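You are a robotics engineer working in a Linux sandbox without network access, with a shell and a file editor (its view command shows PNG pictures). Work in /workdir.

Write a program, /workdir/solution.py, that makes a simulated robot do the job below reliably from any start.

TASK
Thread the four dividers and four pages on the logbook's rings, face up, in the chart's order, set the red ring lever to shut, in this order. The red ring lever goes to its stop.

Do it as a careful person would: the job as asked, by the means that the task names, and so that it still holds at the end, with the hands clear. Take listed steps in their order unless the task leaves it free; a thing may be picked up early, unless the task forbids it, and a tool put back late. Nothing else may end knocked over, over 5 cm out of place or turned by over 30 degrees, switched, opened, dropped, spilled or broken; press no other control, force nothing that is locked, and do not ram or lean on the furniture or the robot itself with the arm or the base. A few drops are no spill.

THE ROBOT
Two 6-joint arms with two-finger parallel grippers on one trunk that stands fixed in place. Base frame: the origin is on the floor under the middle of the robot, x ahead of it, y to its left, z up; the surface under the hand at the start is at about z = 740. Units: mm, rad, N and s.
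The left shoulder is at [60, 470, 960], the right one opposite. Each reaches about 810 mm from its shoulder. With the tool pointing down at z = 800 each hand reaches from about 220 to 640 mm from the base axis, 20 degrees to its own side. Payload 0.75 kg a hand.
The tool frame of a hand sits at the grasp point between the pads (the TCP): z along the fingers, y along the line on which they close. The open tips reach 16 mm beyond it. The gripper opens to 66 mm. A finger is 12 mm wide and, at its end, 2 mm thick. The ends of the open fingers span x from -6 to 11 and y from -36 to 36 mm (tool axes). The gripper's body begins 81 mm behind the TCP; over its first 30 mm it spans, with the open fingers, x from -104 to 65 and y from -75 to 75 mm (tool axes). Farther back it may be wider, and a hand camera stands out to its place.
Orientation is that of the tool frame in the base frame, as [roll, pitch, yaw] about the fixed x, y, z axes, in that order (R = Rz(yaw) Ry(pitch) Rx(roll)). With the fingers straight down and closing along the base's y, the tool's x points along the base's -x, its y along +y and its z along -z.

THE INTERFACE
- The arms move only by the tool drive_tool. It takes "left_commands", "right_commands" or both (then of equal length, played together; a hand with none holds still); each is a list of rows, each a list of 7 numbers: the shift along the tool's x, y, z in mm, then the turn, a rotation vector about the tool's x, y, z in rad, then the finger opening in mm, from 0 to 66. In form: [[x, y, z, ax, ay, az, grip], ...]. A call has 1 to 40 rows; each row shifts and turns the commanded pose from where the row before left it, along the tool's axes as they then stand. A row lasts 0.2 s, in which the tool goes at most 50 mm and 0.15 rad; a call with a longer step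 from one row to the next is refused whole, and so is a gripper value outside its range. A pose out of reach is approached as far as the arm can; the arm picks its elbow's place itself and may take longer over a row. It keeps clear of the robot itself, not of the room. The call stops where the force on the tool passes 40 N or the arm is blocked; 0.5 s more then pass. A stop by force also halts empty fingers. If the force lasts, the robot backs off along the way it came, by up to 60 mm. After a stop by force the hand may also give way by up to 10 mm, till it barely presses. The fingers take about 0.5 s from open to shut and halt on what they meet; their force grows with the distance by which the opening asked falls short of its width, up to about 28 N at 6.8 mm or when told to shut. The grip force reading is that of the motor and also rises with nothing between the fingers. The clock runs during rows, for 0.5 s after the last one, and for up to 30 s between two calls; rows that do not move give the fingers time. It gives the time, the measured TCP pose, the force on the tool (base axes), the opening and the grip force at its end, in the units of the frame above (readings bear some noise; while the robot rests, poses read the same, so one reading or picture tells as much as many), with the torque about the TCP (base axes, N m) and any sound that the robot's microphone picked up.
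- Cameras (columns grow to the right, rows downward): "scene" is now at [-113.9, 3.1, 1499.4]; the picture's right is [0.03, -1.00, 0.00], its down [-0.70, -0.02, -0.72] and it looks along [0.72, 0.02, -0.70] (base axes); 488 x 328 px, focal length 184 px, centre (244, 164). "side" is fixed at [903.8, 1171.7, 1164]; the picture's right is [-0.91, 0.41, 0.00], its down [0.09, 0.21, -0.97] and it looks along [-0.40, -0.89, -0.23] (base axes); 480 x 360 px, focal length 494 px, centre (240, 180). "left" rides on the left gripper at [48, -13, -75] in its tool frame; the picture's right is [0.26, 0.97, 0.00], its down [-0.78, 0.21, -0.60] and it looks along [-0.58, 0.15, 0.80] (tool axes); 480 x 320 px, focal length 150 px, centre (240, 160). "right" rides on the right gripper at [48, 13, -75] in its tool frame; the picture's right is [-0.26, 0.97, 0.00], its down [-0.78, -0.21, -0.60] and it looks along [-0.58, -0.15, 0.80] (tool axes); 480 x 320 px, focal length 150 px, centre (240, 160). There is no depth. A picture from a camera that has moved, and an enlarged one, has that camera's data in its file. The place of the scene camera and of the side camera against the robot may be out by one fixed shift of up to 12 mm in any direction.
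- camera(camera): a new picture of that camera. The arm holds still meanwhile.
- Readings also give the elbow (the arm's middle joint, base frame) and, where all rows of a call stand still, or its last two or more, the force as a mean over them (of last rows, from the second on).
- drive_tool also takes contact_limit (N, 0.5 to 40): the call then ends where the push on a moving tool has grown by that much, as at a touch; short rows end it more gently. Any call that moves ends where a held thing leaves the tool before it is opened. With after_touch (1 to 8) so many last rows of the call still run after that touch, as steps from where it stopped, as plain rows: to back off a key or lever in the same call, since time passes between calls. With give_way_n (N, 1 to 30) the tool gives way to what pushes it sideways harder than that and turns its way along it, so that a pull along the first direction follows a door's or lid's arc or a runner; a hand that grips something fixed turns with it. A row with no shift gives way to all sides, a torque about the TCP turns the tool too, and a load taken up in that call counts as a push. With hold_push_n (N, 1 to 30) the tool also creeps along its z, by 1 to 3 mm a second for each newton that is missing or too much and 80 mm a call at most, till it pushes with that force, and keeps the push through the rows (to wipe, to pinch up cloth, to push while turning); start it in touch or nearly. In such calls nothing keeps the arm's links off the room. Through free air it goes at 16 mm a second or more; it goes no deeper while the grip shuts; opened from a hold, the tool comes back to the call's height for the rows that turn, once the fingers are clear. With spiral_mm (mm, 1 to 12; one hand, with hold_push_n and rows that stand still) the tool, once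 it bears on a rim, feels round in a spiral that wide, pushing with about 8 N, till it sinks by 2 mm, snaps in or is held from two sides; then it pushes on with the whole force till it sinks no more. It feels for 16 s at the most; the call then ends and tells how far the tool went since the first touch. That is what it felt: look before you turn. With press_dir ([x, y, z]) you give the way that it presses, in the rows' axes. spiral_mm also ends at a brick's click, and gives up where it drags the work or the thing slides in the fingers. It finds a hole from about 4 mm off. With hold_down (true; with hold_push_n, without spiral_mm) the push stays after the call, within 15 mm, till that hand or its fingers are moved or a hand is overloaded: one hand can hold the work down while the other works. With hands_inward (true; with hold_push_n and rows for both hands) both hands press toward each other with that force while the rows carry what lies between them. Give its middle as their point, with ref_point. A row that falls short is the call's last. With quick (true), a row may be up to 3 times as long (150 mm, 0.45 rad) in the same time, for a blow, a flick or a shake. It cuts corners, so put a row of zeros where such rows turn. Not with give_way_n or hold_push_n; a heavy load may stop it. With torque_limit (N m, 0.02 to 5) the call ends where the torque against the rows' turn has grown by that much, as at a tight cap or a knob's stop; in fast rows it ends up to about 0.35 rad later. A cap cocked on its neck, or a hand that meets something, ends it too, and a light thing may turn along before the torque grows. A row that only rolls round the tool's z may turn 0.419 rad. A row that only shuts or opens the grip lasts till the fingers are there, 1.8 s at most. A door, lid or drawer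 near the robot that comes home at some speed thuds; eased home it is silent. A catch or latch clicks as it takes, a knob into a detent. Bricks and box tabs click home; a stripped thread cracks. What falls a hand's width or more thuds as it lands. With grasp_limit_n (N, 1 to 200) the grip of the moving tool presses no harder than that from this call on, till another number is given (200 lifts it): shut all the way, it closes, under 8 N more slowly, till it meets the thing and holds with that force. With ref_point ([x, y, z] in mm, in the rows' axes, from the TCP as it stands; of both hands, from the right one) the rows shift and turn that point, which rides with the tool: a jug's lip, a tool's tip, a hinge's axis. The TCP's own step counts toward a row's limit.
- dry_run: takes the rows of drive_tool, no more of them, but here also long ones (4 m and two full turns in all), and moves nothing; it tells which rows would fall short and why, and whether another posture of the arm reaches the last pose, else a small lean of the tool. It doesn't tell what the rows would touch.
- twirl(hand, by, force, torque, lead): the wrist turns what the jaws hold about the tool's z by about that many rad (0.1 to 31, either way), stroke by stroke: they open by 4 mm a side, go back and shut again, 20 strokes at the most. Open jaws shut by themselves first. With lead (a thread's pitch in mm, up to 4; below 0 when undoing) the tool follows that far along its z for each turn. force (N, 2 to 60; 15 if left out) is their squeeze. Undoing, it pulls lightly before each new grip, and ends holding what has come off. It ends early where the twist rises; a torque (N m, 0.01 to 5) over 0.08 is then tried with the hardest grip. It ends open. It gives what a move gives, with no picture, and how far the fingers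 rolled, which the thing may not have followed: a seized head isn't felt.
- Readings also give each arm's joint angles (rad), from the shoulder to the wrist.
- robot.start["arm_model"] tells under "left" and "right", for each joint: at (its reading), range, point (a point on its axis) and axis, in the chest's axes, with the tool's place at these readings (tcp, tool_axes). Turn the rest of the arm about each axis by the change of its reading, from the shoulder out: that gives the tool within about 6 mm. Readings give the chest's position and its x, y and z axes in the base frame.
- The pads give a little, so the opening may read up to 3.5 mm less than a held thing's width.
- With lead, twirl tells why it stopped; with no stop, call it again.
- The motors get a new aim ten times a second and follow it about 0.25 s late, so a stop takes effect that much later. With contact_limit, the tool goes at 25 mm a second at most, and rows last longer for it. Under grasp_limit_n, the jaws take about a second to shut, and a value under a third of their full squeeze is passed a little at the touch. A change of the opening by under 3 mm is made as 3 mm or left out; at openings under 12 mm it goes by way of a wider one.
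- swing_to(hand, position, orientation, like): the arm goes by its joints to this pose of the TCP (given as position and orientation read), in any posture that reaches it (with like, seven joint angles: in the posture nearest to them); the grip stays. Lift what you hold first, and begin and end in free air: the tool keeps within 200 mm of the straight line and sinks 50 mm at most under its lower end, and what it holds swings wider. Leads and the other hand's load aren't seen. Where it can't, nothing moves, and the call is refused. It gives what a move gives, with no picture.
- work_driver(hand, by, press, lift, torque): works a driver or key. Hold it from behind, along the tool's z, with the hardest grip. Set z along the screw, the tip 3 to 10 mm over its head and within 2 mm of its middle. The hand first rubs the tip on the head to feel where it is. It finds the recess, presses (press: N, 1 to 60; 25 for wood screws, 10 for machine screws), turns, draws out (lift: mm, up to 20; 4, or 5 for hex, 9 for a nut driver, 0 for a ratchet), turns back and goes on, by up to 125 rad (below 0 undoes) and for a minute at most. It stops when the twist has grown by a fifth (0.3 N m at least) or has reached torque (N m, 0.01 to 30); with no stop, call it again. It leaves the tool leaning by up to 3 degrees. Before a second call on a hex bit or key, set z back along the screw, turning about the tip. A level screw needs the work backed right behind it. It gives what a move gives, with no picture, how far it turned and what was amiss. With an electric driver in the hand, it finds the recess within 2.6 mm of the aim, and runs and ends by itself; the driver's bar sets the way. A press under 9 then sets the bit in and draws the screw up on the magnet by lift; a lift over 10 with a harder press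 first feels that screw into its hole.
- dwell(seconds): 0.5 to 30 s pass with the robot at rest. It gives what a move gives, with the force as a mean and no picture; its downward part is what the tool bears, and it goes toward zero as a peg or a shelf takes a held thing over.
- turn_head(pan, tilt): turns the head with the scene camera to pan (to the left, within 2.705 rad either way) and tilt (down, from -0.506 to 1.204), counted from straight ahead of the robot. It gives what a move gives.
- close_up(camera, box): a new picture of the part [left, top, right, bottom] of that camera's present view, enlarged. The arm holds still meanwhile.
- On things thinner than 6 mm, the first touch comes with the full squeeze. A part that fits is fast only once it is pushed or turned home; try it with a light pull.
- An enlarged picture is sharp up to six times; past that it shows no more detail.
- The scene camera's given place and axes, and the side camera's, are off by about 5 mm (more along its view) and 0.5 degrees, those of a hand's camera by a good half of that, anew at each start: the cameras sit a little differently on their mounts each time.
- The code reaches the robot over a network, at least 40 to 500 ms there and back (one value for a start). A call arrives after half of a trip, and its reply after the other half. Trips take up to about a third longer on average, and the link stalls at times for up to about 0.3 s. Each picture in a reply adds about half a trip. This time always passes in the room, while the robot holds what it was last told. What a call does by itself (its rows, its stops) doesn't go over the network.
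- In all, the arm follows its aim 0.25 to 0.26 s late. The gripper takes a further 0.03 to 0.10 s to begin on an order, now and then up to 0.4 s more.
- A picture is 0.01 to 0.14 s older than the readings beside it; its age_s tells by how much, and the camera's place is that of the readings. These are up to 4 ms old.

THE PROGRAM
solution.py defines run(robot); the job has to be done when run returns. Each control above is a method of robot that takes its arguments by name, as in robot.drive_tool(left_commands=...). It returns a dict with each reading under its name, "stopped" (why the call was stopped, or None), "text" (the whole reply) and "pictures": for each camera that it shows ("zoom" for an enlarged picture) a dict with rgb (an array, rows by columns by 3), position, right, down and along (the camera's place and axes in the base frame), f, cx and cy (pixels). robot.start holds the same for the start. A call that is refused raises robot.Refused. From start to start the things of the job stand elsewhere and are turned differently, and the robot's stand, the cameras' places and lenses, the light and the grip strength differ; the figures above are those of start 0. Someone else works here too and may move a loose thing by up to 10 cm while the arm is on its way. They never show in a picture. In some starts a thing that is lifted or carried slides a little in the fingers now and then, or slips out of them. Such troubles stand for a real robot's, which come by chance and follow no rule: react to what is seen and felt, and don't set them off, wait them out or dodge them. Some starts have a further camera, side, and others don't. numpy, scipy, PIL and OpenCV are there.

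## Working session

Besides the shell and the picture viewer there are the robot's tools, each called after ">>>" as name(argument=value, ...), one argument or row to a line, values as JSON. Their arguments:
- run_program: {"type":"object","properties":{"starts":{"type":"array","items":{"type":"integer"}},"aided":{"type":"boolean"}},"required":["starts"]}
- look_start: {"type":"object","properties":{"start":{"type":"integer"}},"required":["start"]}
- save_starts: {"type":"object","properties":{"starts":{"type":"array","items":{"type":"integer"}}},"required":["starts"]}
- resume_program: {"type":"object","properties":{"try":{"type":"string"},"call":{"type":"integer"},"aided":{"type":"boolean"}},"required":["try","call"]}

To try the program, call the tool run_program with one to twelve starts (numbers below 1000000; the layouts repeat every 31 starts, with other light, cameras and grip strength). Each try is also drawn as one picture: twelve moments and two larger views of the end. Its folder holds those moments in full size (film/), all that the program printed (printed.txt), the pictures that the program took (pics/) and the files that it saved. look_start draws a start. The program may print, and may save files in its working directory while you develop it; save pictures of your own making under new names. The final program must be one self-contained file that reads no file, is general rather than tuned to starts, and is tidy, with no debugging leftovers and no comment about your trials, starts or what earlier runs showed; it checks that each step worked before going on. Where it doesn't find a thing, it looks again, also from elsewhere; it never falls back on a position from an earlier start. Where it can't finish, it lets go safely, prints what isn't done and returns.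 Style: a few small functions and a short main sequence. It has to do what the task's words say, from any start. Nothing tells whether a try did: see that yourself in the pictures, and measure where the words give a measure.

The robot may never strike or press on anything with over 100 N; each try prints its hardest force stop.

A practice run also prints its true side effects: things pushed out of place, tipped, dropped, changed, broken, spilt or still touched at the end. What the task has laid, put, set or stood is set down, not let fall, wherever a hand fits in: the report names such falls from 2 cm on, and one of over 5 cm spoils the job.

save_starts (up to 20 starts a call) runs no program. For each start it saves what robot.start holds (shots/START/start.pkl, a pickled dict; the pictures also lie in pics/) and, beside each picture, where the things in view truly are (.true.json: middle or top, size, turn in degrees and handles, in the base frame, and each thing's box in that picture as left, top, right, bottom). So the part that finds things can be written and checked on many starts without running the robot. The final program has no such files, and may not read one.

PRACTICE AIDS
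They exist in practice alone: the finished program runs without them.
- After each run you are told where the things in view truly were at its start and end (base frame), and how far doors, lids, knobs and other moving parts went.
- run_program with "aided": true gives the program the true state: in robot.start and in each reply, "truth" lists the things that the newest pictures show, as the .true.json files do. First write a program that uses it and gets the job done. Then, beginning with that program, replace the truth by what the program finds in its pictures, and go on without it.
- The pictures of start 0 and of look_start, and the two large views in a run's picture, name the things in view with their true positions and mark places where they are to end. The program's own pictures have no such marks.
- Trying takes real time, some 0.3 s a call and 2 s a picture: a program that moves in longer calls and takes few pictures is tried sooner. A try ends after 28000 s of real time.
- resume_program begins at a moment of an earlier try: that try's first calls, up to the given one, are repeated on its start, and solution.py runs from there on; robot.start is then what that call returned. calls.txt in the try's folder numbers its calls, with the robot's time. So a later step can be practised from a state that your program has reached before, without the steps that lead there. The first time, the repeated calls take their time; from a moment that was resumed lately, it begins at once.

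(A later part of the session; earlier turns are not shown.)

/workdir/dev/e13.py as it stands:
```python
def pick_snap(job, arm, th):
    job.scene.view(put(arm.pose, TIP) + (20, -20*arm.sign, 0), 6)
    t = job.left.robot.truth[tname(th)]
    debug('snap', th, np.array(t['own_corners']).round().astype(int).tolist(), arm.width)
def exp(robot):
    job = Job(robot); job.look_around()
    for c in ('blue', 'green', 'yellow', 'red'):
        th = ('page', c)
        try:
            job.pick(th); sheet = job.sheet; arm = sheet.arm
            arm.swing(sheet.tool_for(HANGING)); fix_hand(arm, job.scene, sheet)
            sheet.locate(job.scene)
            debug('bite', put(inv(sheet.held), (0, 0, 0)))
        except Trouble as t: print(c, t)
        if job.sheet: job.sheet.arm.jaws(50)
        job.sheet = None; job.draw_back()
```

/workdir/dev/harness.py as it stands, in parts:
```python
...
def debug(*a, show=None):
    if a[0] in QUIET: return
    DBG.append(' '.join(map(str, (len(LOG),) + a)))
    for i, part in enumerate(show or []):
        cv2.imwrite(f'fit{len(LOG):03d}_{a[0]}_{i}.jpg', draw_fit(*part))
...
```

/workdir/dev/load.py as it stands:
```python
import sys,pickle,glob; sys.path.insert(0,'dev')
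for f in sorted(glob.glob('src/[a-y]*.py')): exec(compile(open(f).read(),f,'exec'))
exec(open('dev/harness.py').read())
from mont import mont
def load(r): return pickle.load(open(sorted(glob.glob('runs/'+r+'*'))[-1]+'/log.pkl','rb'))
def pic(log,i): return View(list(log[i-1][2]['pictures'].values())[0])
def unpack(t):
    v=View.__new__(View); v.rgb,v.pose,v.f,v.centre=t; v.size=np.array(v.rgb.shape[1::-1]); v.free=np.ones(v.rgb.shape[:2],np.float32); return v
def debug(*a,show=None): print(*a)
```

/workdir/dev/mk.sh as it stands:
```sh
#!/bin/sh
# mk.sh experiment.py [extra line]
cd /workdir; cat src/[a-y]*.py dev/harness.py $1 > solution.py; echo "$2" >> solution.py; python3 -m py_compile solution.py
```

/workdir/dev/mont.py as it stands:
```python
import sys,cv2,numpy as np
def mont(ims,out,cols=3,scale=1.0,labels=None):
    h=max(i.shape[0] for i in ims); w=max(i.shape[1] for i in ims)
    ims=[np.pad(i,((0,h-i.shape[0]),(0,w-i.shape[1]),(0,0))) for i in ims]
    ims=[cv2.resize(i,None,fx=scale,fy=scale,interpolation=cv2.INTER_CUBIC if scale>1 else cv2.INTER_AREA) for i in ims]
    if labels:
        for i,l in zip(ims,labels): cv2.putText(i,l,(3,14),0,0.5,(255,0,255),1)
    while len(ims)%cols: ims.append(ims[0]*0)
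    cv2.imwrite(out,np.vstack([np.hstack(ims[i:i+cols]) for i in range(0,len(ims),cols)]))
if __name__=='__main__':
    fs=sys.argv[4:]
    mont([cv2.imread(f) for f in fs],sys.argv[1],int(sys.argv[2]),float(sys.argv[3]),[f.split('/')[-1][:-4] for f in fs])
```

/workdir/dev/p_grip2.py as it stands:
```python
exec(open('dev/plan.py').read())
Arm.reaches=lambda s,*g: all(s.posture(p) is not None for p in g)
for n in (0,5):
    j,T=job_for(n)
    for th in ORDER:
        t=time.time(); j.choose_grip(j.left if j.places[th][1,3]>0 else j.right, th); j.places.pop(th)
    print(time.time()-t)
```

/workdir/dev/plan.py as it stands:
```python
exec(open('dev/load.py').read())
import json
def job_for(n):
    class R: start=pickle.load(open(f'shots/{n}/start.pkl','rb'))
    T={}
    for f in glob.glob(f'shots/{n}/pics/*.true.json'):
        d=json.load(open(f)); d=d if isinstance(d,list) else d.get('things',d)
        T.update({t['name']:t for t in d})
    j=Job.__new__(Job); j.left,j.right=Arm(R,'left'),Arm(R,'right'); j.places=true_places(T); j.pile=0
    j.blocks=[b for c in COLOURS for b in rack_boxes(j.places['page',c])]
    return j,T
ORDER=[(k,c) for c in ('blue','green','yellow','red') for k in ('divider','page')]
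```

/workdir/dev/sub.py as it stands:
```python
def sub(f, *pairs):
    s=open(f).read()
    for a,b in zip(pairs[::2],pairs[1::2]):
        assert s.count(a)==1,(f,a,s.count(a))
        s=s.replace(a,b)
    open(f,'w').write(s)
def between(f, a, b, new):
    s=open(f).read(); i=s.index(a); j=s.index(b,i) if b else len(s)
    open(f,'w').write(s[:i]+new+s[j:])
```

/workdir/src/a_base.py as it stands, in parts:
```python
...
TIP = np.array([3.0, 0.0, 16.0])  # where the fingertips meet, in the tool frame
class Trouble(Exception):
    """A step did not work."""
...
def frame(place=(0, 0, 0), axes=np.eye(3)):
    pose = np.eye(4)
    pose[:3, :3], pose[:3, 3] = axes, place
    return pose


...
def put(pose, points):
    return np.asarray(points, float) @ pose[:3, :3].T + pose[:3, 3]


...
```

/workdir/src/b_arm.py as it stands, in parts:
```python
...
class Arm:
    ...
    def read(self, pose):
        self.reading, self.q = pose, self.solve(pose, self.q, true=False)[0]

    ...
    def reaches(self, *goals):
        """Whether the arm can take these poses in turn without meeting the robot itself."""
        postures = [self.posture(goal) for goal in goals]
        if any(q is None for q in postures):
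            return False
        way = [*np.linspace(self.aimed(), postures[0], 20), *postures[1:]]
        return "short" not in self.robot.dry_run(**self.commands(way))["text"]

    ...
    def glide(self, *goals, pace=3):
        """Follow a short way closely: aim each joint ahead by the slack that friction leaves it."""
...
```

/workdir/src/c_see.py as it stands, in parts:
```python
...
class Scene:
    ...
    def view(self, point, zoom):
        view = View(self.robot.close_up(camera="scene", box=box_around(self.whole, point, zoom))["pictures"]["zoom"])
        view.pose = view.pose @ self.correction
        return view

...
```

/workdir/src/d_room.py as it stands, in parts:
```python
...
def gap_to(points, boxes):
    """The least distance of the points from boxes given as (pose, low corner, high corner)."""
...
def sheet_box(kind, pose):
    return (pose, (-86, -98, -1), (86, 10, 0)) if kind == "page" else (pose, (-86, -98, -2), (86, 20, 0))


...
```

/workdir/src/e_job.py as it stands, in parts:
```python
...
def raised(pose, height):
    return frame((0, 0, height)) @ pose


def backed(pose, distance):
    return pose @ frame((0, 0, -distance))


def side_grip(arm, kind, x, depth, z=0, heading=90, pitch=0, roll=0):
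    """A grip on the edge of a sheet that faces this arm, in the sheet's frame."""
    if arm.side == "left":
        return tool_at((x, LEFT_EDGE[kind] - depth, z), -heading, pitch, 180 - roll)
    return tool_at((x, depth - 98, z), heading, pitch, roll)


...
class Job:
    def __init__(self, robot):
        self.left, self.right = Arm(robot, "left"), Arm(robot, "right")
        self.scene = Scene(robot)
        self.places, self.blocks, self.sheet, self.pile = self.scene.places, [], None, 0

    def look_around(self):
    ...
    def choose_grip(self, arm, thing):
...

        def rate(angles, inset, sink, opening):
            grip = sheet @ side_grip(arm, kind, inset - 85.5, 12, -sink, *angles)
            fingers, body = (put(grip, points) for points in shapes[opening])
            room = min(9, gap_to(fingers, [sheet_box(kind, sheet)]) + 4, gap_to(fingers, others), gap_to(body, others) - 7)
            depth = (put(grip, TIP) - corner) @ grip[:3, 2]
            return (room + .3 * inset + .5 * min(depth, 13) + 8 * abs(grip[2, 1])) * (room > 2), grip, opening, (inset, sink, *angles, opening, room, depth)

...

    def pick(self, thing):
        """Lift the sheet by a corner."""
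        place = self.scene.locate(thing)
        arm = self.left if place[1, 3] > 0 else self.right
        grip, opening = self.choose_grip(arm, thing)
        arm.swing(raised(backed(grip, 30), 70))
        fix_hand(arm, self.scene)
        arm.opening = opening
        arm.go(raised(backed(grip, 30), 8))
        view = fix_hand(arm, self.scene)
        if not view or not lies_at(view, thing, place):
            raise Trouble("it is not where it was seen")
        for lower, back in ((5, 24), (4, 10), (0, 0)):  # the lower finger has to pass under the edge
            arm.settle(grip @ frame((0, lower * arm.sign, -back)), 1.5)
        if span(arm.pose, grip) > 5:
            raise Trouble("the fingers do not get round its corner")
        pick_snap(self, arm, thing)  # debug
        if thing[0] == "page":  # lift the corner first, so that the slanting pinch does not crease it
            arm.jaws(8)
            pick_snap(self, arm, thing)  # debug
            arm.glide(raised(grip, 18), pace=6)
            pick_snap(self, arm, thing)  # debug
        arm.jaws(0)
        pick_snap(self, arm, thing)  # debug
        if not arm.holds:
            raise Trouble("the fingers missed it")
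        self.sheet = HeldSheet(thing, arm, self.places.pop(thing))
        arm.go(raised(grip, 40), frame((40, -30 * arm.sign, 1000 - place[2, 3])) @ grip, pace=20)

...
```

>>> run_program(
  starts=[0,15,27,8],
  aided=true,
)

```text
start 0: the program ran to its end; ended at 219 s after 138 calls; force stops 0; side effects: none; picture: runs/029_start0/film.png
truly, at the start (base frame, mm): blue divider middle [500.0, 218.0, 786.0], turned -88.0 degrees; shut down page middle [330.0, -304.0, 762.0], its own corners [[244.0, -254.0, 761.0], [244.0, -362.0, 762.0], [415.0, -362.0, 762.0], [415.0, -254.0, 762.0]], 100% lying open; green divider middle [505.0, -462.0, 786.0], turned -82.0 degrees; cameras page middle [330.0, 386.0, 762.0], its own corners [[245.0, 436.0, 761.0], [245.0, 328.0, 761.0], [416.0, 328.0, 762.0], [416.0, 436.0, 762.0]], 100% lying open; yellow divider middle [518.0, 390.0, 786.0], turned -90.0 degrees; batteries page middle [330.0, -438.0, 762.0], its own corners [[244.0, -388.0, 761.0], [244.0, -496.0, 761.0], [415.0, -496.0, 762.0], [415.0, -388.0, 762.0]], 100% lying open; red divider middle [506.0, -278.0, 786.0], turned -83.0 degrees; start up page middle [330.0, 252.0, 762.0], its own corners [[245.0, 302.0, 761.0], [245.0, 194.0, 761.0], [416.0, 194.0, 762.0], [416.0, 302.0, 762.0]], 100% lying open; logbook binder middle [457.0, -108.0, 756.0], turned -90.0 degrees; red ring lever middle [371.0, -43.0, 751.0], turned to 45.0 degrees (shut 0.0, open 45.0); logbook ring bow middle [457.0, -31.0, 774.0], turned to 45.0 degrees (shut 0.0, open 45.0); logbook front cover middle [458.0, 98.0, 741.0], turned to -0.0 degrees (shut 90.0, open 0.0); logbook spine middle [458.0, -5.0, 741.0], turned to -0.0 degrees (shut 90.0, open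 0.0); filing chart middle [750.0, 4.0, 873.0], turned -98.0 degrees
truly, at the end (base frame, mm): blue divider middle [500.0, 218.0, 786.0], turned -88.0 degrees; shut down page middle [360.0, 28.0, 742.0], its own corners [[428.0, 100.0, 745.0], [459.0, -3.0, 743.0], [296.0, -53.0, 740.0], [264.0, 51.0, 740.0]], 100% lying open; green divider middle [505.0, -462.0, 786.0], turned -82.0 degrees; cameras page middle [273.0, -8.0, 741.0], its own corners [[194.0, 52.0, 740.0], [181.0, -55.0, 740.0], [351.0, -75.0, 740.0], [364.0, 32.0, 744.0]], 100% lying open; yellow divider middle [518.0, 390.0, 786.0], turned -90.0 degrees; batteries page middle [329.0, -16.0, 748.0], its own corners [[418.0, 26.0, 756.0], [407.0, -80.0, 769.0], [239.0, -67.0, 741.0], [248.0, 41.0, 741.0]], 100% lying open; red divider middle [506.0, -278.0, 786.0], turned -83.0 degrees; start up page middle [271.0, -2.0, 743.0], its own corners [[196.0, 63.0, 741.0], [177.0, -44.0, 740.0], [344.0, -73.0, 757.0], [364.0, 33.0, 747.0]], 100% lying open; logbook binder middle [457.0, -108.0, 756.0], turned -90.0 degrees
truly, parts that move: red ring lever turns from 0 (shut) to 45 (open) degrees: 45 at the start, 45 to 45 on the way, 45 at the end; logbook ring bow turns from 0 (shut) to 45 (open) degrees: 45 at the start, 45 to 45 on the way, 45 at the end; logbook front cover turns from 90 (shut) to 0 (open) degrees: -0 at the start, -0 to -0 on the way, -0 at the end; logbook spine turns from 90 (shut) to 0 (open) degrees: -0 at the start, -0 to -0 on the way, -0 at the end

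start 15: the program ran to its end; ended at 204 s after 138 calls; force stops 0; side effects: none; picture: runs/029_start15/film.png
truly, at the start (base frame, mm): blue divider middle [506.0, 236.0, 786.0], turned -88.0 degrees; shut down page middle [330.0, -304.0, 762.0], its own corners [[244.0, -254.0, 761.0], [244.0, -362.0, 762.0], [415.0, -362.0, 762.0], [415.0, -254.0, 762.0]], 100% lying open; green divider middle [519.0, -444.0, 786.0], turned -89.0 degrees; cameras page middle [330.0, 386.0, 762.0], its own corners [[245.0, 436.0, 761.0], [245.0, 328.0, 761.0], [416.0, 328.0, 762.0], [416.0, 436.0, 762.0]], 100% lying open; yellow divider middle [491.0, 409.0, 786.0], turned -81.0 degrees; batteries page middle [330.0, -438.0, 762.0], its own corners [[244.0, -388.0, 761.0], [244.0, -496.0, 761.0], [415.0, -496.0, 762.0], [415.0, -388.0, 762.0]], 100% lying open; red divider middle [518.0, -300.0, 786.0], turned -90.0 degrees; start up page middle [330.0, 252.0, 762.0], its own corners [[245.0, 302.0, 761.0], [245.0, 194.0, 761.0], [416.0, 194.0, 762.0], [416.0, 302.0, 762.0]], 100% lying open; logbook binder middle [455.0, -124.0, 756.0], turned -93.0 degrees; red ring lever middle [371.0, -56.0, 751.0], turned to 45.0 degrees (shut 0.0, open 45.0); logbook ring bow middle [458.0, -47.0, 774.0], turned to 45.0 degrees (shut 0.0, open 45.0); logbook front cover middle [464.0, 81.0, 741.0], turned to -0.0 degrees (shut 90.0, open 0.0); logbook spine middle [459.0, -21.0, 741.0], turned to -0.0 degrees (shut 90.0, open 0.0)
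truly, at the end (base frame, mm): blue divider middle [506.0, 236.0, 786.0], turned -88.0 degrees; shut down page middle [272.0, -16.0, 742.0], its own corners [[184.0, 29.0, 740.0], [190.0, -79.0, 741.0], [358.0, -67.0, 761.0], [354.0, 39.0, 742.0]], 100% lying open; green divider middle [519.0, -444.0, 786.0], turned -89.0 degrees; cameras page middle [408.0, 23.0, 745.0], its own corners [[473.0, 97.0, 745.0], [508.0, -5.0, 746.0], [346.0, -58.0, 758.0], [311.0, 42.0, 741.0]], 100% lying open; yellow divider middle [491.0, 409.0, 786.0], turned -81.0 degrees; batteries page middle [430.0, 107.0, 756.0], its own corners [[339.0, 145.0, 765.0], [426.0, 193.0, 807.0], [527.0, 74.0, 745.0], [439.0, 11.0, 745.0]], 100% lying open; red divider middle [518.0, -300.0, 786.0], turned -90.0 degrees; start up page middle [288.0, 16.0, 744.0], its own corners [[233.0, 98.0, 740.0], [186.0, 0.0, 741.0], [339.0, -73.0, 759.0], [387.0, 24.0, 751.0]], 100% lying open; logbook binder middle [455.0, -124.0, 756.0], turned -93.0 degrees; red ring lever middle [371.0, -56.0, 751.0], turned to 45.0 degrees (shut 0.0, open 45.0)
truly, parts that move: red ring lever turns from 0 (shut) to 45 (open) degrees: 45 at the start, 45 to 45 on the way, 45 at the end; logbook ring bow turns from 0 (shut) to 45 (open) degrees: 45 at the start, 45 to 45 on the way, 45 at the end; logbook front cover turns from 90 (shut) to 0 (open) degrees: -0 at the start, -0 to -0 on the way, -0 at the end; logbook spine turns from 90 (shut) to 0 (open) degrees: -0 at the start, -0 to -0 on the way, -0 at the end

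start 27: the program ran to its end; ended at 184 s after 118 calls; force stops 0; side effects: none; picture: runs/029_start27/film.png
truly, at the start (base frame, mm): blue divider middle [499.0, 244.0, 786.0], turned -91.0 degrees; shut down page middle [330.0, -304.0, 762.0], its own corners [[244.0, -254.0, 761.0], [244.0, -362.0, 762.0], [415.0, -362.0, 762.0], [415.0, -254.0, 762.0]], 100% lying open; green divider middle [511.0, -465.0, 786.0], turned -95.0 degrees; cameras page middle [330.0, 386.0, 762.0], its own corners [[245.0, 436.0, 761.0], [245.0, 328.0, 761.0], [416.0, 328.0, 762.0], [416.0, 436.0, 762.0]], 100% lying open; yellow divider middle [493.0, 402.0, 786.0], turned -93.0 degrees; batteries page middle [330.0, -438.0, 762.0], its own corners [[244.0, -388.0, 761.0], [244.0, -496.0, 761.0], [415.0, -496.0, 762.0], [415.0, -388.0, 762.0]], 100% lying open; red divider middle [505.0, -303.0, 786.0], turned -88.0 degrees; start up page middle [330.0, 252.0, 762.0], its own corners [[245.0, 302.0, 761.0], [245.0, 194.0, 761.0], [416.0, 194.0, 762.0], [416.0, 302.0, 762.0]], 100% lying open; logbook binder middle [436.0, -127.0, 756.0], turned -95.0 degrees; red ring lever middle [356.0, -55.0, 751.0], turned to 45.0 degrees (shut 0.0, open 45.0); logbook front cover middle [456.0, 77.0, 741.0], turned to -0.0 degrees (shut 90.0, open 0.0); logbook ring bow middle [444.0, -50.0, 774.0], turned to 45.0 degrees (shut 0.0, open 45.0); logbook spine middle [446.0, -25.0, 741.0], turned to -0.0 degrees (shut 90.0, open 0.0)
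truly, at the end (base frame, mm): blue divider middle [499.0, 244.0, 786.0], turned -91.0 degrees; shut down page middle [335.0, -299.0, 762.0], its own corners [[253.0, -243.0, 762.0], [246.0, -351.0, 762.0], [417.0, -362.0, 762.0], [424.0, -254.0, 762.0]], 100% lying open; green divider middle [511.0, -465.0, 786.0], turned -95.0 degrees; cameras page middle [292.0, 16.0, 743.0], its own corners [[226.0, 90.0, 740.0], [192.0, -12.0, 740.0], [354.0, -64.0, 761.0], [389.0, 37.0, 745.0]], 100% lying open; yellow divider middle [493.0, 402.0, 786.0], turned -93.0 degrees; batteries page middle [330.0, -438.0, 762.0], its own corners [[244.0, -388.0, 761.0], [244.0, -496.0, 761.0], [415.0, -496.0, 762.0], [415.0, -388.0, 762.0]], 100% lying open; red divider middle [505.0, -303.0, 786.0], turned -88.0 degrees; start up page middle [440.0, 28.0, 745.0], its own corners [[519.0, 87.0, 746.0], [531.0, -20.0, 744.0], [362.0, -38.0, 757.0], [349.0, 68.0, 747.0]], 100% lying open; logbook binder middle [436.0, -127.0, 756.0], turned -95.0 degrees; red ring lever middle [356.0, -55.0, 751.0], turned to 45.0 degrees (shut 0.0, open 45.0); box file middle [755.0, -550.0, 920.0], turned -90.0 degrees
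truly, parts that move: red ring lever turns from 0 (shut) to 45 (open) degrees: 45 at the start, 45 to 45 on the way, 45 at the end; logbook front cover turns from 90 (shut) to 0 (open) degrees: -0 at the start, -0 to -0 on the way, -0 at the end; logbook ring bow turns from 0 (shut) to 45 (open) degrees: 45 at the start, 45 to 45 on the way, 45 at the end; logbook spine turns from 90 (shut) to 0 (open) degrees: -0 at the start, -0 to -0 on the way, -0 at the end
blue the fingers missed it
yellow the right arm was stopped: out of reach

start 8: the program ran to its end; ended at 209 s after 134 calls; force stops 0; side effects: none; picture: runs/029_start8/film.png
truly, at the start (base frame, mm): blue divider middle [541.0, 300.0, 786.0], turned -90.0 degrees; shut down page middle [380.0, -254.0, 762.0], its own corners [[294.0, -204.0, 761.0], [294.0, -312.0, 762.0], [465.0, -312.0, 762.0], [465.0, -204.0, 762.0]], 100% lying open; green divider middle [548.0, -408.0, 786.0], turned -91.0 degrees; cameras page middle [380.0, 436.0, 762.0], its own corners [[295.0, 486.0, 761.0], [295.0, 378.0, 761.0], [466.0, 378.0, 762.0], [466.0, 486.0, 762.0]], 100% lying open; yellow divider middle [553.0, 458.0, 786.0], turned -93.0 degrees; batteries page middle [380.0, -388.0, 762.0], its own corners [[294.0, -338.0, 761.0], [294.0, -446.0, 761.0], [465.0, -446.0, 762.0], [465.0, -338.0, 762.0]], 100% lying open; red divider middle [568.0, -250.0, 786.0], turned -90.0 degrees; start up page middle [380.0, 302.0, 762.0], its own corners [[295.0, 352.0, 761.0], [295.0, 244.0, 761.0], [466.0, 244.0, 762.0], [466.0, 352.0, 762.0]], 100% lying open; logbook binder middle [480.0, -75.0, 756.0], turned -84.0 degrees; red ring lever middle [387.0, -21.0, 751.0], turned to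 45.0 degrees (shut 0.0, open 45.0); logbook ring bow middle [472.0, 1.0, 774.0], turned to 45.0 degrees (shut 0.0, open 45.0); logbook spine middle [469.0, 27.0, 741.0], turned to -0.0 degrees (shut 90.0, open 0.0); logbook front cover middle [458.0, 129.0, 741.0], turned to -0.0 degrees (shut 90.0, open 0.0)
truly, at the end (base frame, mm): blue divider middle [541.0, 300.0, 786.0], turned -90.0 degrees; shut down page middle [273.0, -36.0, 738.0], its own corners [[189.0, 12.0, 722.0], [191.0, -96.0, 724.0], [360.0, -92.0, 740.0], [357.0, 16.0, 741.0]], 100% lying open; green divider middle [548.0, -408.0, 786.0], turned -91.0 degrees; cameras page middle [340.0, -73.0, 746.0], its own corners [[425.0, -28.0, 766.0], [423.0, -134.0, 746.0], [253.0, -127.0, 742.0], [257.0, -19.0, 741.0]], 100% lying open; yellow divider middle [553.0, 458.0, 786.0], turned -93.0 degrees; batteries page middle [395.0, -63.0, 757.0], its own corners [[486.0, -48.0, 791.0], [458.0, -145.0, 754.0], [297.0, -89.0, 741.0], [331.0, 12.0, 753.0]], 100% lying open; red divider middle [568.0, -250.0, 786.0], turned -90.0 degrees; start up page middle [289.0, -32.0, 744.0], its own corners [[202.0, 14.0, 731.0], [207.0, -94.0, 732.0], [377.0, -85.0, 750.0], [369.0, 22.0, 765.0]], 100% lying open; logbook binder middle [480.0, -75.0, 756.0], turned -84.0 degrees; red ring lever middle [387.0, -21.0, 751.0], turned to 45.0 degrees (shut 0.0, open 45.0)
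truly, parts that move: red ring lever turns from 0 (shut) to 45 (open) degrees: 45 at the start, 45 to 45 on the way, 45 at the end; logbook ring bow turns from 0 (shut) to 45 (open) degrees: 45 at the start, 45 to 45 on the way, 45 at the end; logbook spine turns from 90 (shut) to 0 (open) degrees: -0 at the start, -0 to -0 on the way, -0 at the end; logbook front cover turns from 90 (shut) to 0 (open) degrees: -0 at the start, -0 to -0 on the way, -0 at the end
```

```bash
cd /workdir && for s in 0 15 27 8; do echo == $s; grep -E " (grip|sheet|bite) " runs/029_start$s/dbg.txt | cut -c1-110; done; grep snap runs/029_start27/dbg.txt | head -4 | cut -c1-150;  python3 dev/mont.py /tmp/m.jpg 4 0.4 $(for s in 0 15 8 27; do ls runs/029_start$s/fit*sheet*; done); python3 - <<'E'
exec(open('/workdir/dev/load.py').read())
ims=[];lab=[]
for s in (0,15,27,8):
    st,log=load(f'029_start{s}')
    for l in [l for l in open(f'runs/029_start{s}/dbg.txt') if ' snap ' in l][:4]:
        i=int(l.split()[0]); ims.append((255*(log[i-1][2]['pictures']['zoom']['rgb'][...,::-1]/255.)**.6).astype(np.uint8)); lab.append(f'{s} {i}')
mont(ims,'/tmp/a.png',4,.8,lab)
E
```

```text
== 0
19 grip ('page', 'blue') [12.   4.  78.  60.   0.  26.   4.5 10.6]
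40 sheet [ 5.5  6.6 -6.2  1.7 -0.4  6.1 -0.4 -0.8 -0.8  0.9] 0.91
40 bite [-76.7 -90.   -6.2]
49 grip ('page', 'green') [12.   1.  78.  52.  15.  34.   8.5  9.6]
69 sheet [ 5.2 -3.5 -8.2 -1.  -2.2 -9.2 -0.5 -0.7 -1.3 -0.2] 0.97
69 bite [-80.8   1.4  -5.4]
78 grip ('page', 'yellow') [12.   1.  78.  36.  30.  26.   6.7 12.1]
102 sheet [ 4.1  1.1 -4.8 -0.6  0.9  3.8 -0.2  0.5 -0.9  0.1] 0.96
102 bite [-78.1 -86.7  -4.3]
111 grip ('page', 'red') [12.   1.  78.  52.  15.  34.   8.5  9.6]
131 sheet [ 4.6 -6.5 -6.7 -1.  -1.4 -2.9 -0.5 -1.  -1.3  0.7] 0.98
131 bite [-82.3   5.   -4.8]
== 15
19 grip ('page', 'blue') [12.   4.  78.  60.   0.  26.   4.4 10.6]
42 sheet [ 5.6  4.3 -2.6  1.6 -0.2  4.  -0.2 -0.6 -1.7  0.5] 0.95
42 bite [-74.2 -90.2  -5.9]
51 grip ('page', 'green') [12.   1.  78.  52.  15.  34.   8.5  9.6]
71 sheet [ 1.7 -8.7 -6.2  0.3  3.1  9.8 -0.2 -1.4 -1.2  1.7] 0.98
71 bite [-79.4   7.7  -0.6]
80 grip ('page', 'yellow') [12.   1.  78.  36.  15.  26.   6.3 12.1]
101 sheet [ 3.3 -0.1 -3.2  3.9 -1.7  5.8 -0.   0.2 -1.3  0.7] 0.95
101 bite [-77.3 -85.9  -3.2]
110 grip ('page', 'red') [12.   1.  78.  52.  15.  34.   8.5  9.6]
131 sheet [ 4.2 -9.2 -7.7  0.6 -2.2 -1.6 -0.4 -1.3 -1.4  1.2] 0.97
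131 bite [-83.2   6.9  -4.3]
== 27
19 grip ('page', 'blue') [12.   1.  78.  60.   0.  26.   5.3  8. ]
45 grip ('page', 'green') [12.   1.  78.  52.  15.  34.   8.5  9.6]
66 sheet [  2.6  -5.6  -4.4  -1.3  -3.5 -17.5   0.    0.7   0.2  -0.8] 0.85
66 bite [-78.2   3.2  -3.9]
75 grip ('page', 'yellow') [12.   1.  78.  36.  30.  26.   6.7 12.1]
91 grip ('page', 'red') [12.   1.  78.  52.  15.  34.   8.5  9.6]
111 sheet [  5.8  -7.6 -15.6   0.   -1.4  -3.2  -0.6  -1.3  -1.4   1. ] 0.97
111 bite [-88.2   5.8  -6. ]
== 8
19 grip ('page', 'blue') [12.   1.  54.  60.  15.  42.   7.3  9.2]
40 sheet [ 4.2  7.9 -7.9 -0.1 -1.9 13.9 -0.8 -2.1 -1.1  2. ] 0.92
40 bite [-78.4 -91.9  -5.6]
49 grip ('page', 'green') [12.   1.  66.  36.   0.  26.   8.5 13.4]
69 sheet [ 6.8 -1.7 -6.1 -1.8 -1.4 -5.9 -0.5 -0.7 -1.4  0.1] 0.95
69 bite [-80.1  -1.5  -6.9]
78 grip ('page', 'yellow') [12.   1.  66.  36.   0.  26.   8.6 13.4]
99 sheet [ 5.9  5.  -5.8  2.6 -0.2  5.  -0.4 -0.2 -0.9  0.9] 0.97
99 bite [-80.1 -89.6  -6.3]
108 grip ('page', 'red') [12.   1.  66.  36.   0.  26.   8.5 13.4]
127 sheet [ 5.1 -5.2 -8.3 -0.8 -1.3 -1.7 -0.7 -1.4 -1.2  1.1] 0.96
127 bite [-81.1   3.5  -5.2]
30 snap ('page', 'blue') [[244, -254, 761], [244, -362, 762], [415, -362, 762], [415, -254, 762]] 25.9
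32 snap ('page', 'blue') [[251, -246, 762], [246, -354, 764], [417, -362, 762], [422, -254, 762]] 7.9
34 snap ('page', 'blue') [[253, -243, 762], [246, -351, 762], [417, -362, 762], [424, -254, 762]] 7.9
36 snap ('page', 'blue') [[253, -243, 762], [246, -351, 762], [417, -362, 762], [424, -254, 762]] 0.0
```

View /tmp/a.png

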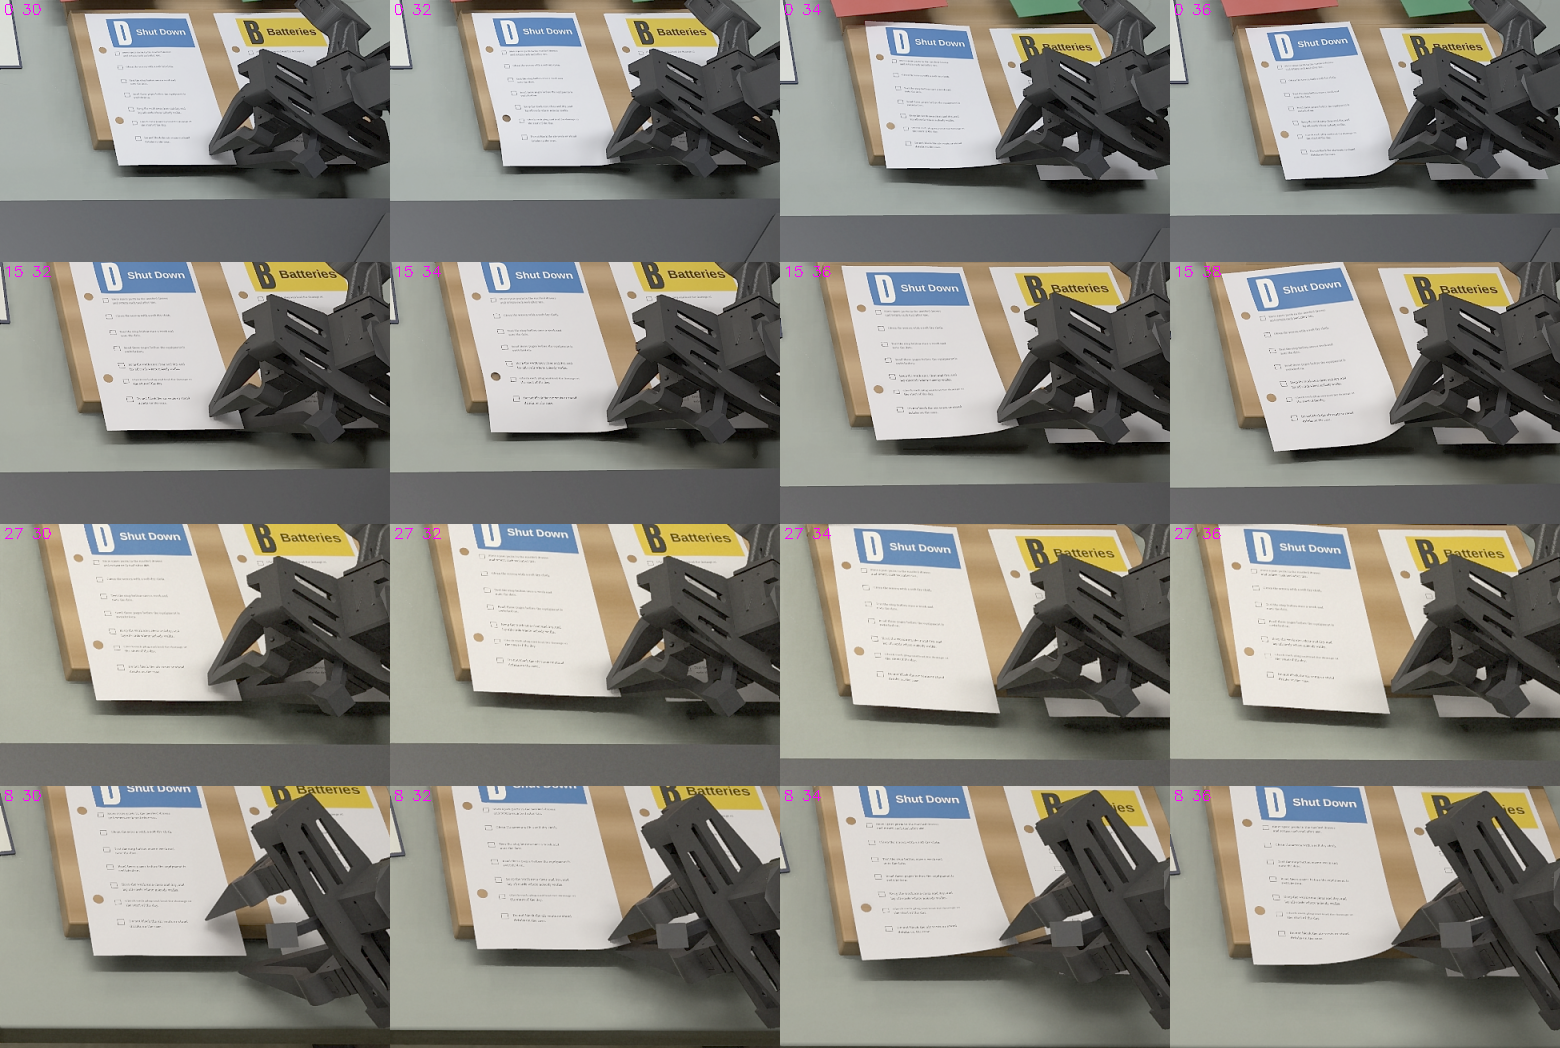

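View /tmp/m.jpg

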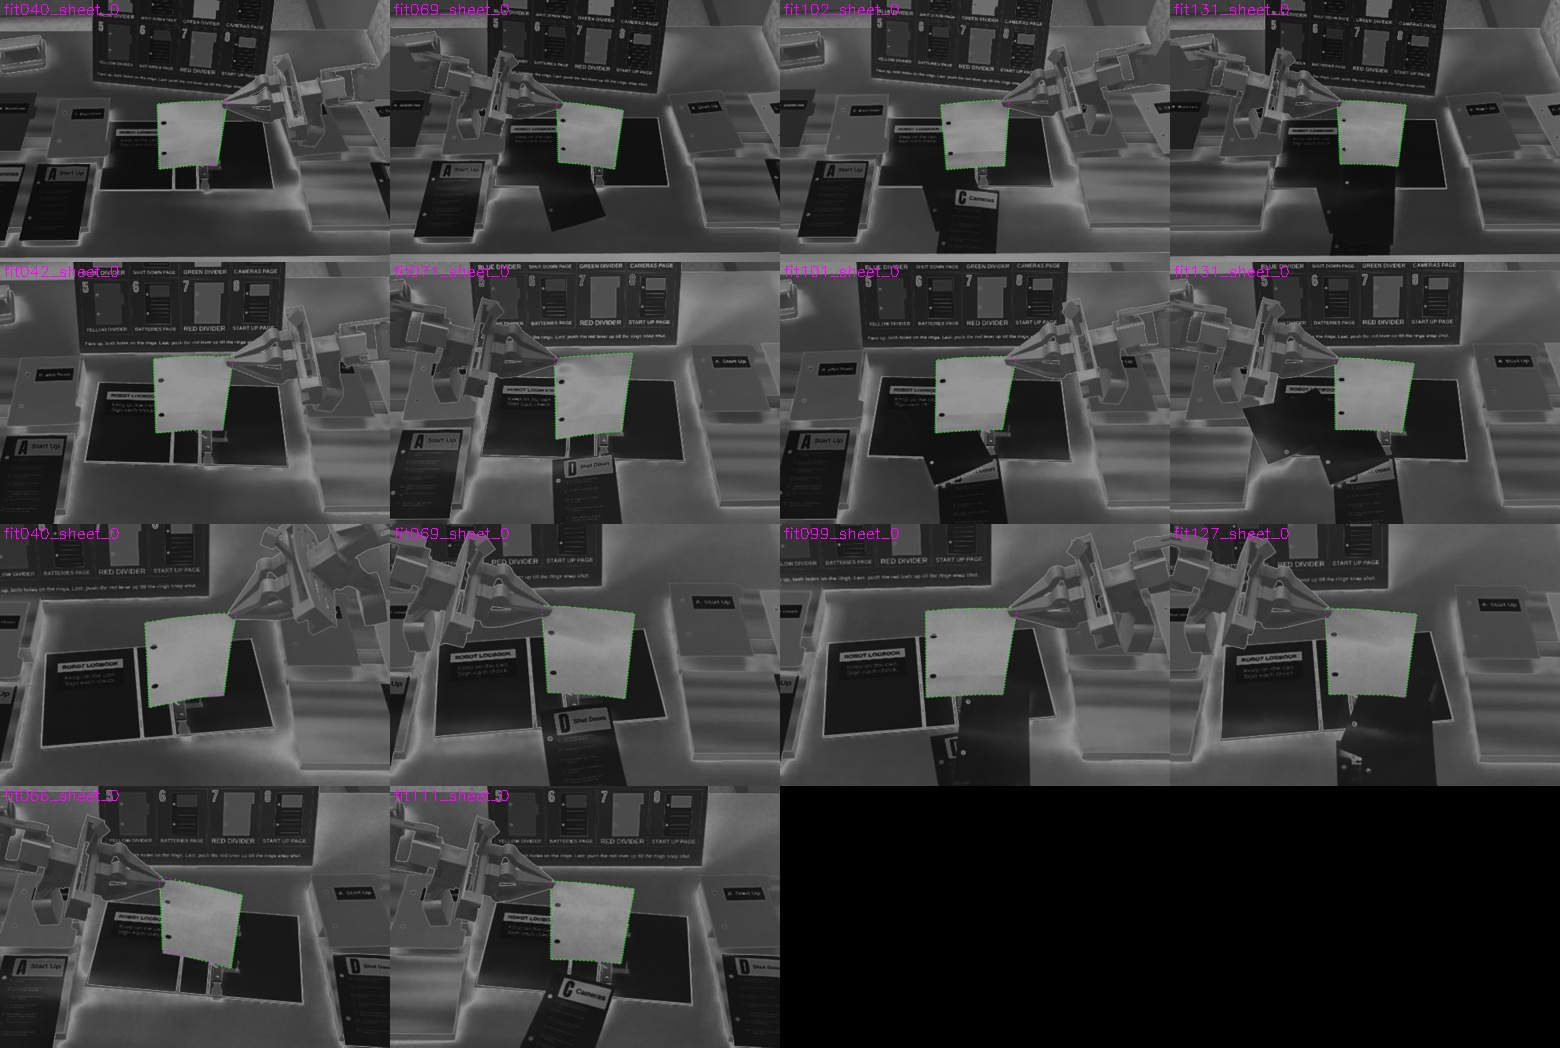

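```bash
cd /workdir && grep -E "^(7[5-9]|8[0-9]) " runs/029_start27/dbg.txt | cut -c1-140; grep " fix " runs/029_start27/dbg.txt | head -5; python3 - <<'E'
exec(open('/workdir/dev/load.py').read())
np.set_printoptions(precision=2)
st,log=load('029_start27')
for i in range(73,83):
    n,k,r=log[i-1]
    print(i,n,len(k.get('right_commands',[])),r.get('right_position'),r.get('right_joint angles'),[l[:400] for l in r['text'].split('\n') if 'reach' in l or 'short' in l])
print(st['arm_model']['right']['range'])
E
```

```text
75 grip ('page', 'yellow') [12.   1.  78.  36.  30.  26.   6.7 12.1]
77 fix right [ 0.1  0.1  2.2  0.3  0.2 -0.2] 1.4 415 560
79 fix right [-0.5  0.6  0.4 -0.  -0.3 -0.2] 1.3 303 447
79 target 0.92 [-0.4 -0.5  0. ]
21 fix right [-1.7  3.4  0.9 -0.9  1.1  4.7] 1.3 672 734
23 fix right [-2.   2.5 -0.7 -0.3 -0.1 -0.1] 1.0 526 576
47 fix left [ 4.8  0.7  4.2 -1.5  1.9  0.1] 0.9 461 512
49 fix left [-0.3 -1.4 -0.5  0.1 -0.1  0.1] 0.6 308 385
65 fix left [ 1.9  2.9 -1.   0.2 -0.8 -0.1] 1.9 356 417
73 swing_to 0 [332.7, -471.5, 1047.6] [0.003, -0.309, 0.0, 1.936, -0.012, 1.478, -0.063] []
74 close_up 0 None None []
75 dry_run 22 None None ['every row is in reach']
76 drive_tool 11 [246.0, -525.2, 853.7] [-0.927, 0.204, 0.0, 2.442, 0.651, 1.272, -0.737] []
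77 camera 0 None None []
78 drive_tool 3 [241.8, -522.5, 793.4] [-0.937, 0.442, 0.0, 2.445, 0.709, 1.098, -0.89] []
79 camera 0 None None []
80 drive_tool 5 [236.6, -523.0, 772.8] [-0.951, 0.522, 0.0, 2.436, 0.714, 1.044, -0.937] []
81 drive_tool 4 [239.8, -524.2, 773.5] [-0.946, 0.522, 0.0, 2.428, 0.719, 1.051, -0.935] []
82 drive_tool 4 [240.6, -523.8, 774.8] [-0.946, 0.518, 0.0, 2.429, 0.723, 1.054, -0.934] []
[[-3.05433, 3.05433], [-1.81514, 1.22173], [0.0, 0.0], [0.03491, 3.10669], [-3.05433, 3.05433], [-1.8326, 2.19911], [-3.05433, 3.05433]]
```

```bash
cd /workdir && python3 - <<'E'
exec(open('/workdir/dev/load.py').read())
np.set_printoptions(precision=2)
st,log=load('029_start27')
for i in range(83,90):
    n,k,r=log[i-1]
    print(i,n,len(k.get('right_commands',[])),r.get('right_position'),r.get('right_force'),r.get('right_joint angles'),[l[:700] for l in r['text'].split('\n') if 'reach' in l or 'short' in l])
E
python3 - <<'E'
import pickle,glob,re,collections
c=collections.Counter()
for f in sorted(glob.glob('/workdir/runs/02[5-9]*/log.pkl')):
    st,log=pickle.load(open(f,'rb'))
    for i,(n,k,r) in enumerate(log):
        for l in r['text'].split('\n'):
            if ('reach' in l or 'short' in l) and 'every row is in' not in l: c[n,re.sub(r'[-\d.]+','N',l)[:330]]+=1
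for k,v in c.most_common(12): print(v,k)
E
```

```text
83 drive_tool 5 [243.4, -518.4, 770.6] [1.3, -2.7, 2.6] [-0.923, 0.531, 0.0, 2.438, 0.752, 1.033, -0.946] ["right hand out of reach, approached as far as the arm can: row 2 (row 2: the arm would meet the robot's body; short by 5.0 mm and 0.0 rad)"]
84 drive_tool 0 [243.2, -517.8, 770.6] [0.2, -2.7, 1.8] [-0.923, 0.532, 0.0, 2.438, 0.754, 1.031, -0.946] []
85 drive_tool 0 [243.0, -517.6, 770.5] [1.0, -1.4, 1.8] [-0.923, 0.532, 0.0, 2.44, 0.754, 1.031, -0.946] []
86 swing_to 0 [242.9, -517.4, 770.5] [0.3, -2.2, 1.6] [-0.922, 0.532, 0.0, 2.44, 0.754, 1.031, -0.946] []
87 drive_tool 14 [235.3, -546.2, 937.8] [0.6, -0.4, -4.2] [-1.012, -0.012, 0.0, 2.33, 0.572, 1.6, -0.541] []
88 drive_tool 11 [329.6, -472.0, 1037.4] [0.2, -0.1, -2.5] [-0.002, -0.286, 0.0, 1.95, -0.009, 1.487, -0.054] []
89 swing_to 0 [330.8, -472.6, 1039.3] [1.4, -0.1, -1.9] [-0.002, -0.288, 0.0, 1.944, -0.012, 1.485, -0.056] []
1 ('dry_run', "right hand would fall short: row N, N (row N: the arm would meet the robot's body; short by N mm and N rad; another posture of the arm reaches the last pose)")
1 ('dry_run', "right hand would fall short: row N (row N: the arm would meet the robot's body; short by N mm and N rad; another posture of the arm reaches the last pose)")
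1 ('dry_run', "right hand would fall short: row N, N (row N: the arm would meet the robot's body; short by N mm and N rad; no clear posture reaches the last pose from here; it does with the tool turned by [N, N, N] rad about the base axes)")
1 ('drive_tool', "right hand out of reach, approached as far as the arm can: row N (row N: the arm would meet the robot's body; short by N mm and N rad)")
```

```bash
cd /workdir && python3 - <<'E'
exec(open('dev/sub.py').read())
between('src/e_job.py','''        def rate(angles, inset''','''    def pick(''','''        def rate(angles, inset, depth, sink, opening):
            grip = sheet @ side_grip(arm, kind, inset - 85.5, depth, -sink, *angles)
            fingers, body = (put(grip, points) for points in shapes[opening])
            room = min(9, gap_to(fingers, [sheet_box(kind, sheet)]) + 4, gap_to(fingers, others), gap_to(body, others) - 7)
            bite = (put(grip, TIP) - corner) @ grip[:3, 2]
            rating = room + .3 * inset + .7 * min(bite, 15 if kind == "page" else 13) + 8 * abs(grip[2, 1])
            return rating * (room > 2), angles, grip, opening, (inset, depth, sink, *angles, opening, room, bite)

        choices = [max((rate(angles, *rest) for rest in product((8, 12), (12, 18), (1, 4), shapes)), key=itemgetter(0))
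                   for angles in product(range(30, 91, 12), range(36, 61, 8), (0, 15, 30))]
        choices.sort(key=lambda choice: 3 * self.tried.count((thing, choice[1])) - choice[0])
        for rating, angles, grip, opening, info in choices:
            astray = frame((-8, 0, -15)) @ grip
            if rating and arm.reaches(raised(backed(grip, 30), 70), backed(astray, 35), astray):
                debug("grip", thing, np.array(info))
                self.tried.append((thing, angles))
                return grip, opening
        raise Trouble("there is no room to take hold of it")

''')
sub('src/e_job.py','''        self.places, self.blocks, self.sheet, self.pile = self.scene.places, [], None, 0
''','''        self.places, self.blocks, self.tried, self.sheet, self.pile = self.scene.places, [], [], None, 0
''','''arm.glide(raised(grip, 18), pace=6)''','''arm.glide(raised(grip, 7) @ frame((0, -9 * arm.sign, 0)), pace=6)''')
E
sed -i 's/j.pile=0/j.pile=0; j.tried=[]/' dev/plan.py; sed -i 's/for n in (0,5)/for n in (0,5,10,13)/' dev/p_grip2.py; python3 dev/p_grip2.py
```

```text
grip ('divider', 'blue') [12.  12.   4.  42.  36.   0.  26.   9.  16.1]
grip ('page', 'blue') [12.  18.   1.  78.  52.  15.  26.   3.9 13.2]
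grip ('divider', 'green') [12.  12.   1.  30.  36.   0.  34.   9.  13.8]
grip ('page', 'green') [12.  18.   1.  90.  36.  30.  34.   5.4 15.2]
grip ('divider', 'yellow') [12.  12.   1.  30.  36.   0.  34.   9.  13.8]
grip ('page', 'yellow') [12.  18.   1.  78.  44.  30.  34.   6.5 15.2]
grip ('divider', 'red') [12.  12.   1.  30.  36.   0.  34.   9.  13.8]
grip ('page', 'red') [12.  18.   4.  78.  52.  15.  34.   5.6 15.5]
1.9912066459655762
grip ('divider', 'blue') [12.  12.   1.  30.  36.   0.  34.   9.  13.8]
grip ('page', 'blue') [12.  18.   1.  54.  44.  15.  34.   6.2 16.2]
grip ('divider', 'green') [12.  12.   4.  30.  36.   0.  26.   9.  15.6]
grip ('page', 'green') [12.  12.   1.  54.  36.   0.  26.   8.4 14.1]
grip ('divider', 'yellow') [12.  12.   1.  30.  36.   0.  34.   9.  13.8]
grip ('page', 'yellow') [12.  12.   1.  66.  36.   0.  26.   8.5 13.4]
grip ('divider', 'red') [12.  12.   1.  30.  36.   0.  34.   9.  13.8]
grip ('page', 'red') [12.  12.   1.  66.  36.   0.  26.   8.5 13.4]
1.5652637481689453
grip ('divider', 'blue') [12.  12.   4.  42.  36.   0.  26.   9.  16.1]
grip ('page', 'blue') [12.  18.   1.  54.  44.  15.  34.   6.4 16.2]
grip ('divider', 'green') [12.  12.   1.  30.  36.   0.  34.   9.  13.8]
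grip ('page', 'green') [12.  12.   1.  66.  36.   0.  26.   8.5 13.4]
grip ('divider', 'yellow') [12.  12.   1.  30.  36.   0.  34.   9.  13.8]
grip ('page', 'yellow') [12.  12.   1.  42.  36.   0.  26.   8.3 14.3]
grip ('divider', 'red') [12.  12.   1.  30.  36.   0.  34.   9.  13.8]
grip ('page', 'red') [12.  12.   1.  66.  36.   0.  26.   8.5 13.4]
1.986269235610962
grip ('divider', 'blue') [12.  12.   1.  30.  36.  15.  34.   9.  13.8]
grip ('page', 'blue') [12.  18.   1.  54.  44.  15.  34.   6.2 16.2]
grip ('divider', 'green') [12.  12.   1.  30.  36.   0.  34.   9.  13.8]
grip ('page', 'green') [12.  12.   1.  66.  36.   0.  26.   8.5 13.4]
grip ('divider', 'yellow') [12.  12.   1.  30.  36.   0.  34.   9.  13.8]
grip ('page', 'yellow') [12.  12.   1.  54.  36.   0.  26.   8.4 14.1]
grip ('divider', 'red') [12.  12.   1.  30.  36.   0.  34.   9.  13.8]
grip ('page', 'red') [12.  12.   1.  66.  36.   0.  26.   8.5 13.4]
2.1419341564178467
```

```bash
cd /workdir && python3 - <<'E'
exec(open('dev/sub.py').read())
sub('dev/e13.py','''    job.scene.view(put(arm.pose, TIP) + (20, -20*arm.sign, 0), 6)
''','''    if arm.opening == 8: return
    job.scene.view(put(arm.pose, TIP) + (20, -20*arm.sign, 0), 6)
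''')
E
sh dev/mk.sh dev/e13.py; cat dev/moved.py dev/layp.py dev/tr.py
```

```text
import sys,pickle,glob,numpy as np
run=sorted(glob.glob('runs/'+sys.argv[1]+'*'))[-1]
start,log=pickle.load(open(run+'/log.pkl','rb'))
last={}
for i,(n,k,r) in enumerate(log):
    for t in r.get('truth',[]):
        if len(sys.argv)>2 and not any(a in t['name'] for a in sys.argv[2:]): continue
        c=np.r_[t['centre'],t.get('yaw',0)]
        if t['name'] in last and abs(c-last[t['name']]).max()>1.5: print(i+1,n,t['name'],c); last[t['name']]=c
        last.setdefault(t['name'],c)
exec(open('dev/load.py').read())
for run in sorted(glob.glob('runs/'+sys.argv[1]+'*')):
    tr={t[0]:t for t in pickle.load(open(run+'/track.pkl','rb'))}; out=[]
    for l in open(run+'/dbg.txt'):
        if ' lay ' in l:
            t=tr[int(l.split()[0])+2]; out.append(str(put(inv(t[-1][BINDER])@t[2],TIP-(0,15,0)).round().astype(int).tolist()).replace(' ',''))
    print(run[9:],*out)
# tr.py RUN a b name : tool tips and the sheet's truth per drive call
exec(open('/workdir/dev/load.py').read())
run=sorted(glob.glob('runs/'+sys.argv[1]+'*'))[-1]; s,log=load(sys.argv[1]); tr=pickle.load(open(run+'/track.pkl','rb'))
for i,side,pose,op,*_ in tr:
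    if int(sys.argv[2])<=i<=int(sys.argv[3]):
        r=log[i-1][2]; T=[t for t in r.get('truth',[]) if sys.argv[4] in t['name']]
        print(i,side[0],put(pose,TIP),int(op),r[side+'_width'],r[side+'_gripper_force'],np.round(r[side+'_force']).astype(int),*[str(np.array(t['own_corners']).astype(int).tolist()).replace(' ','') if 'own_corners' in t else (t['centre'],t.get('yaw'),t.get('tilt')) for t in T])
```

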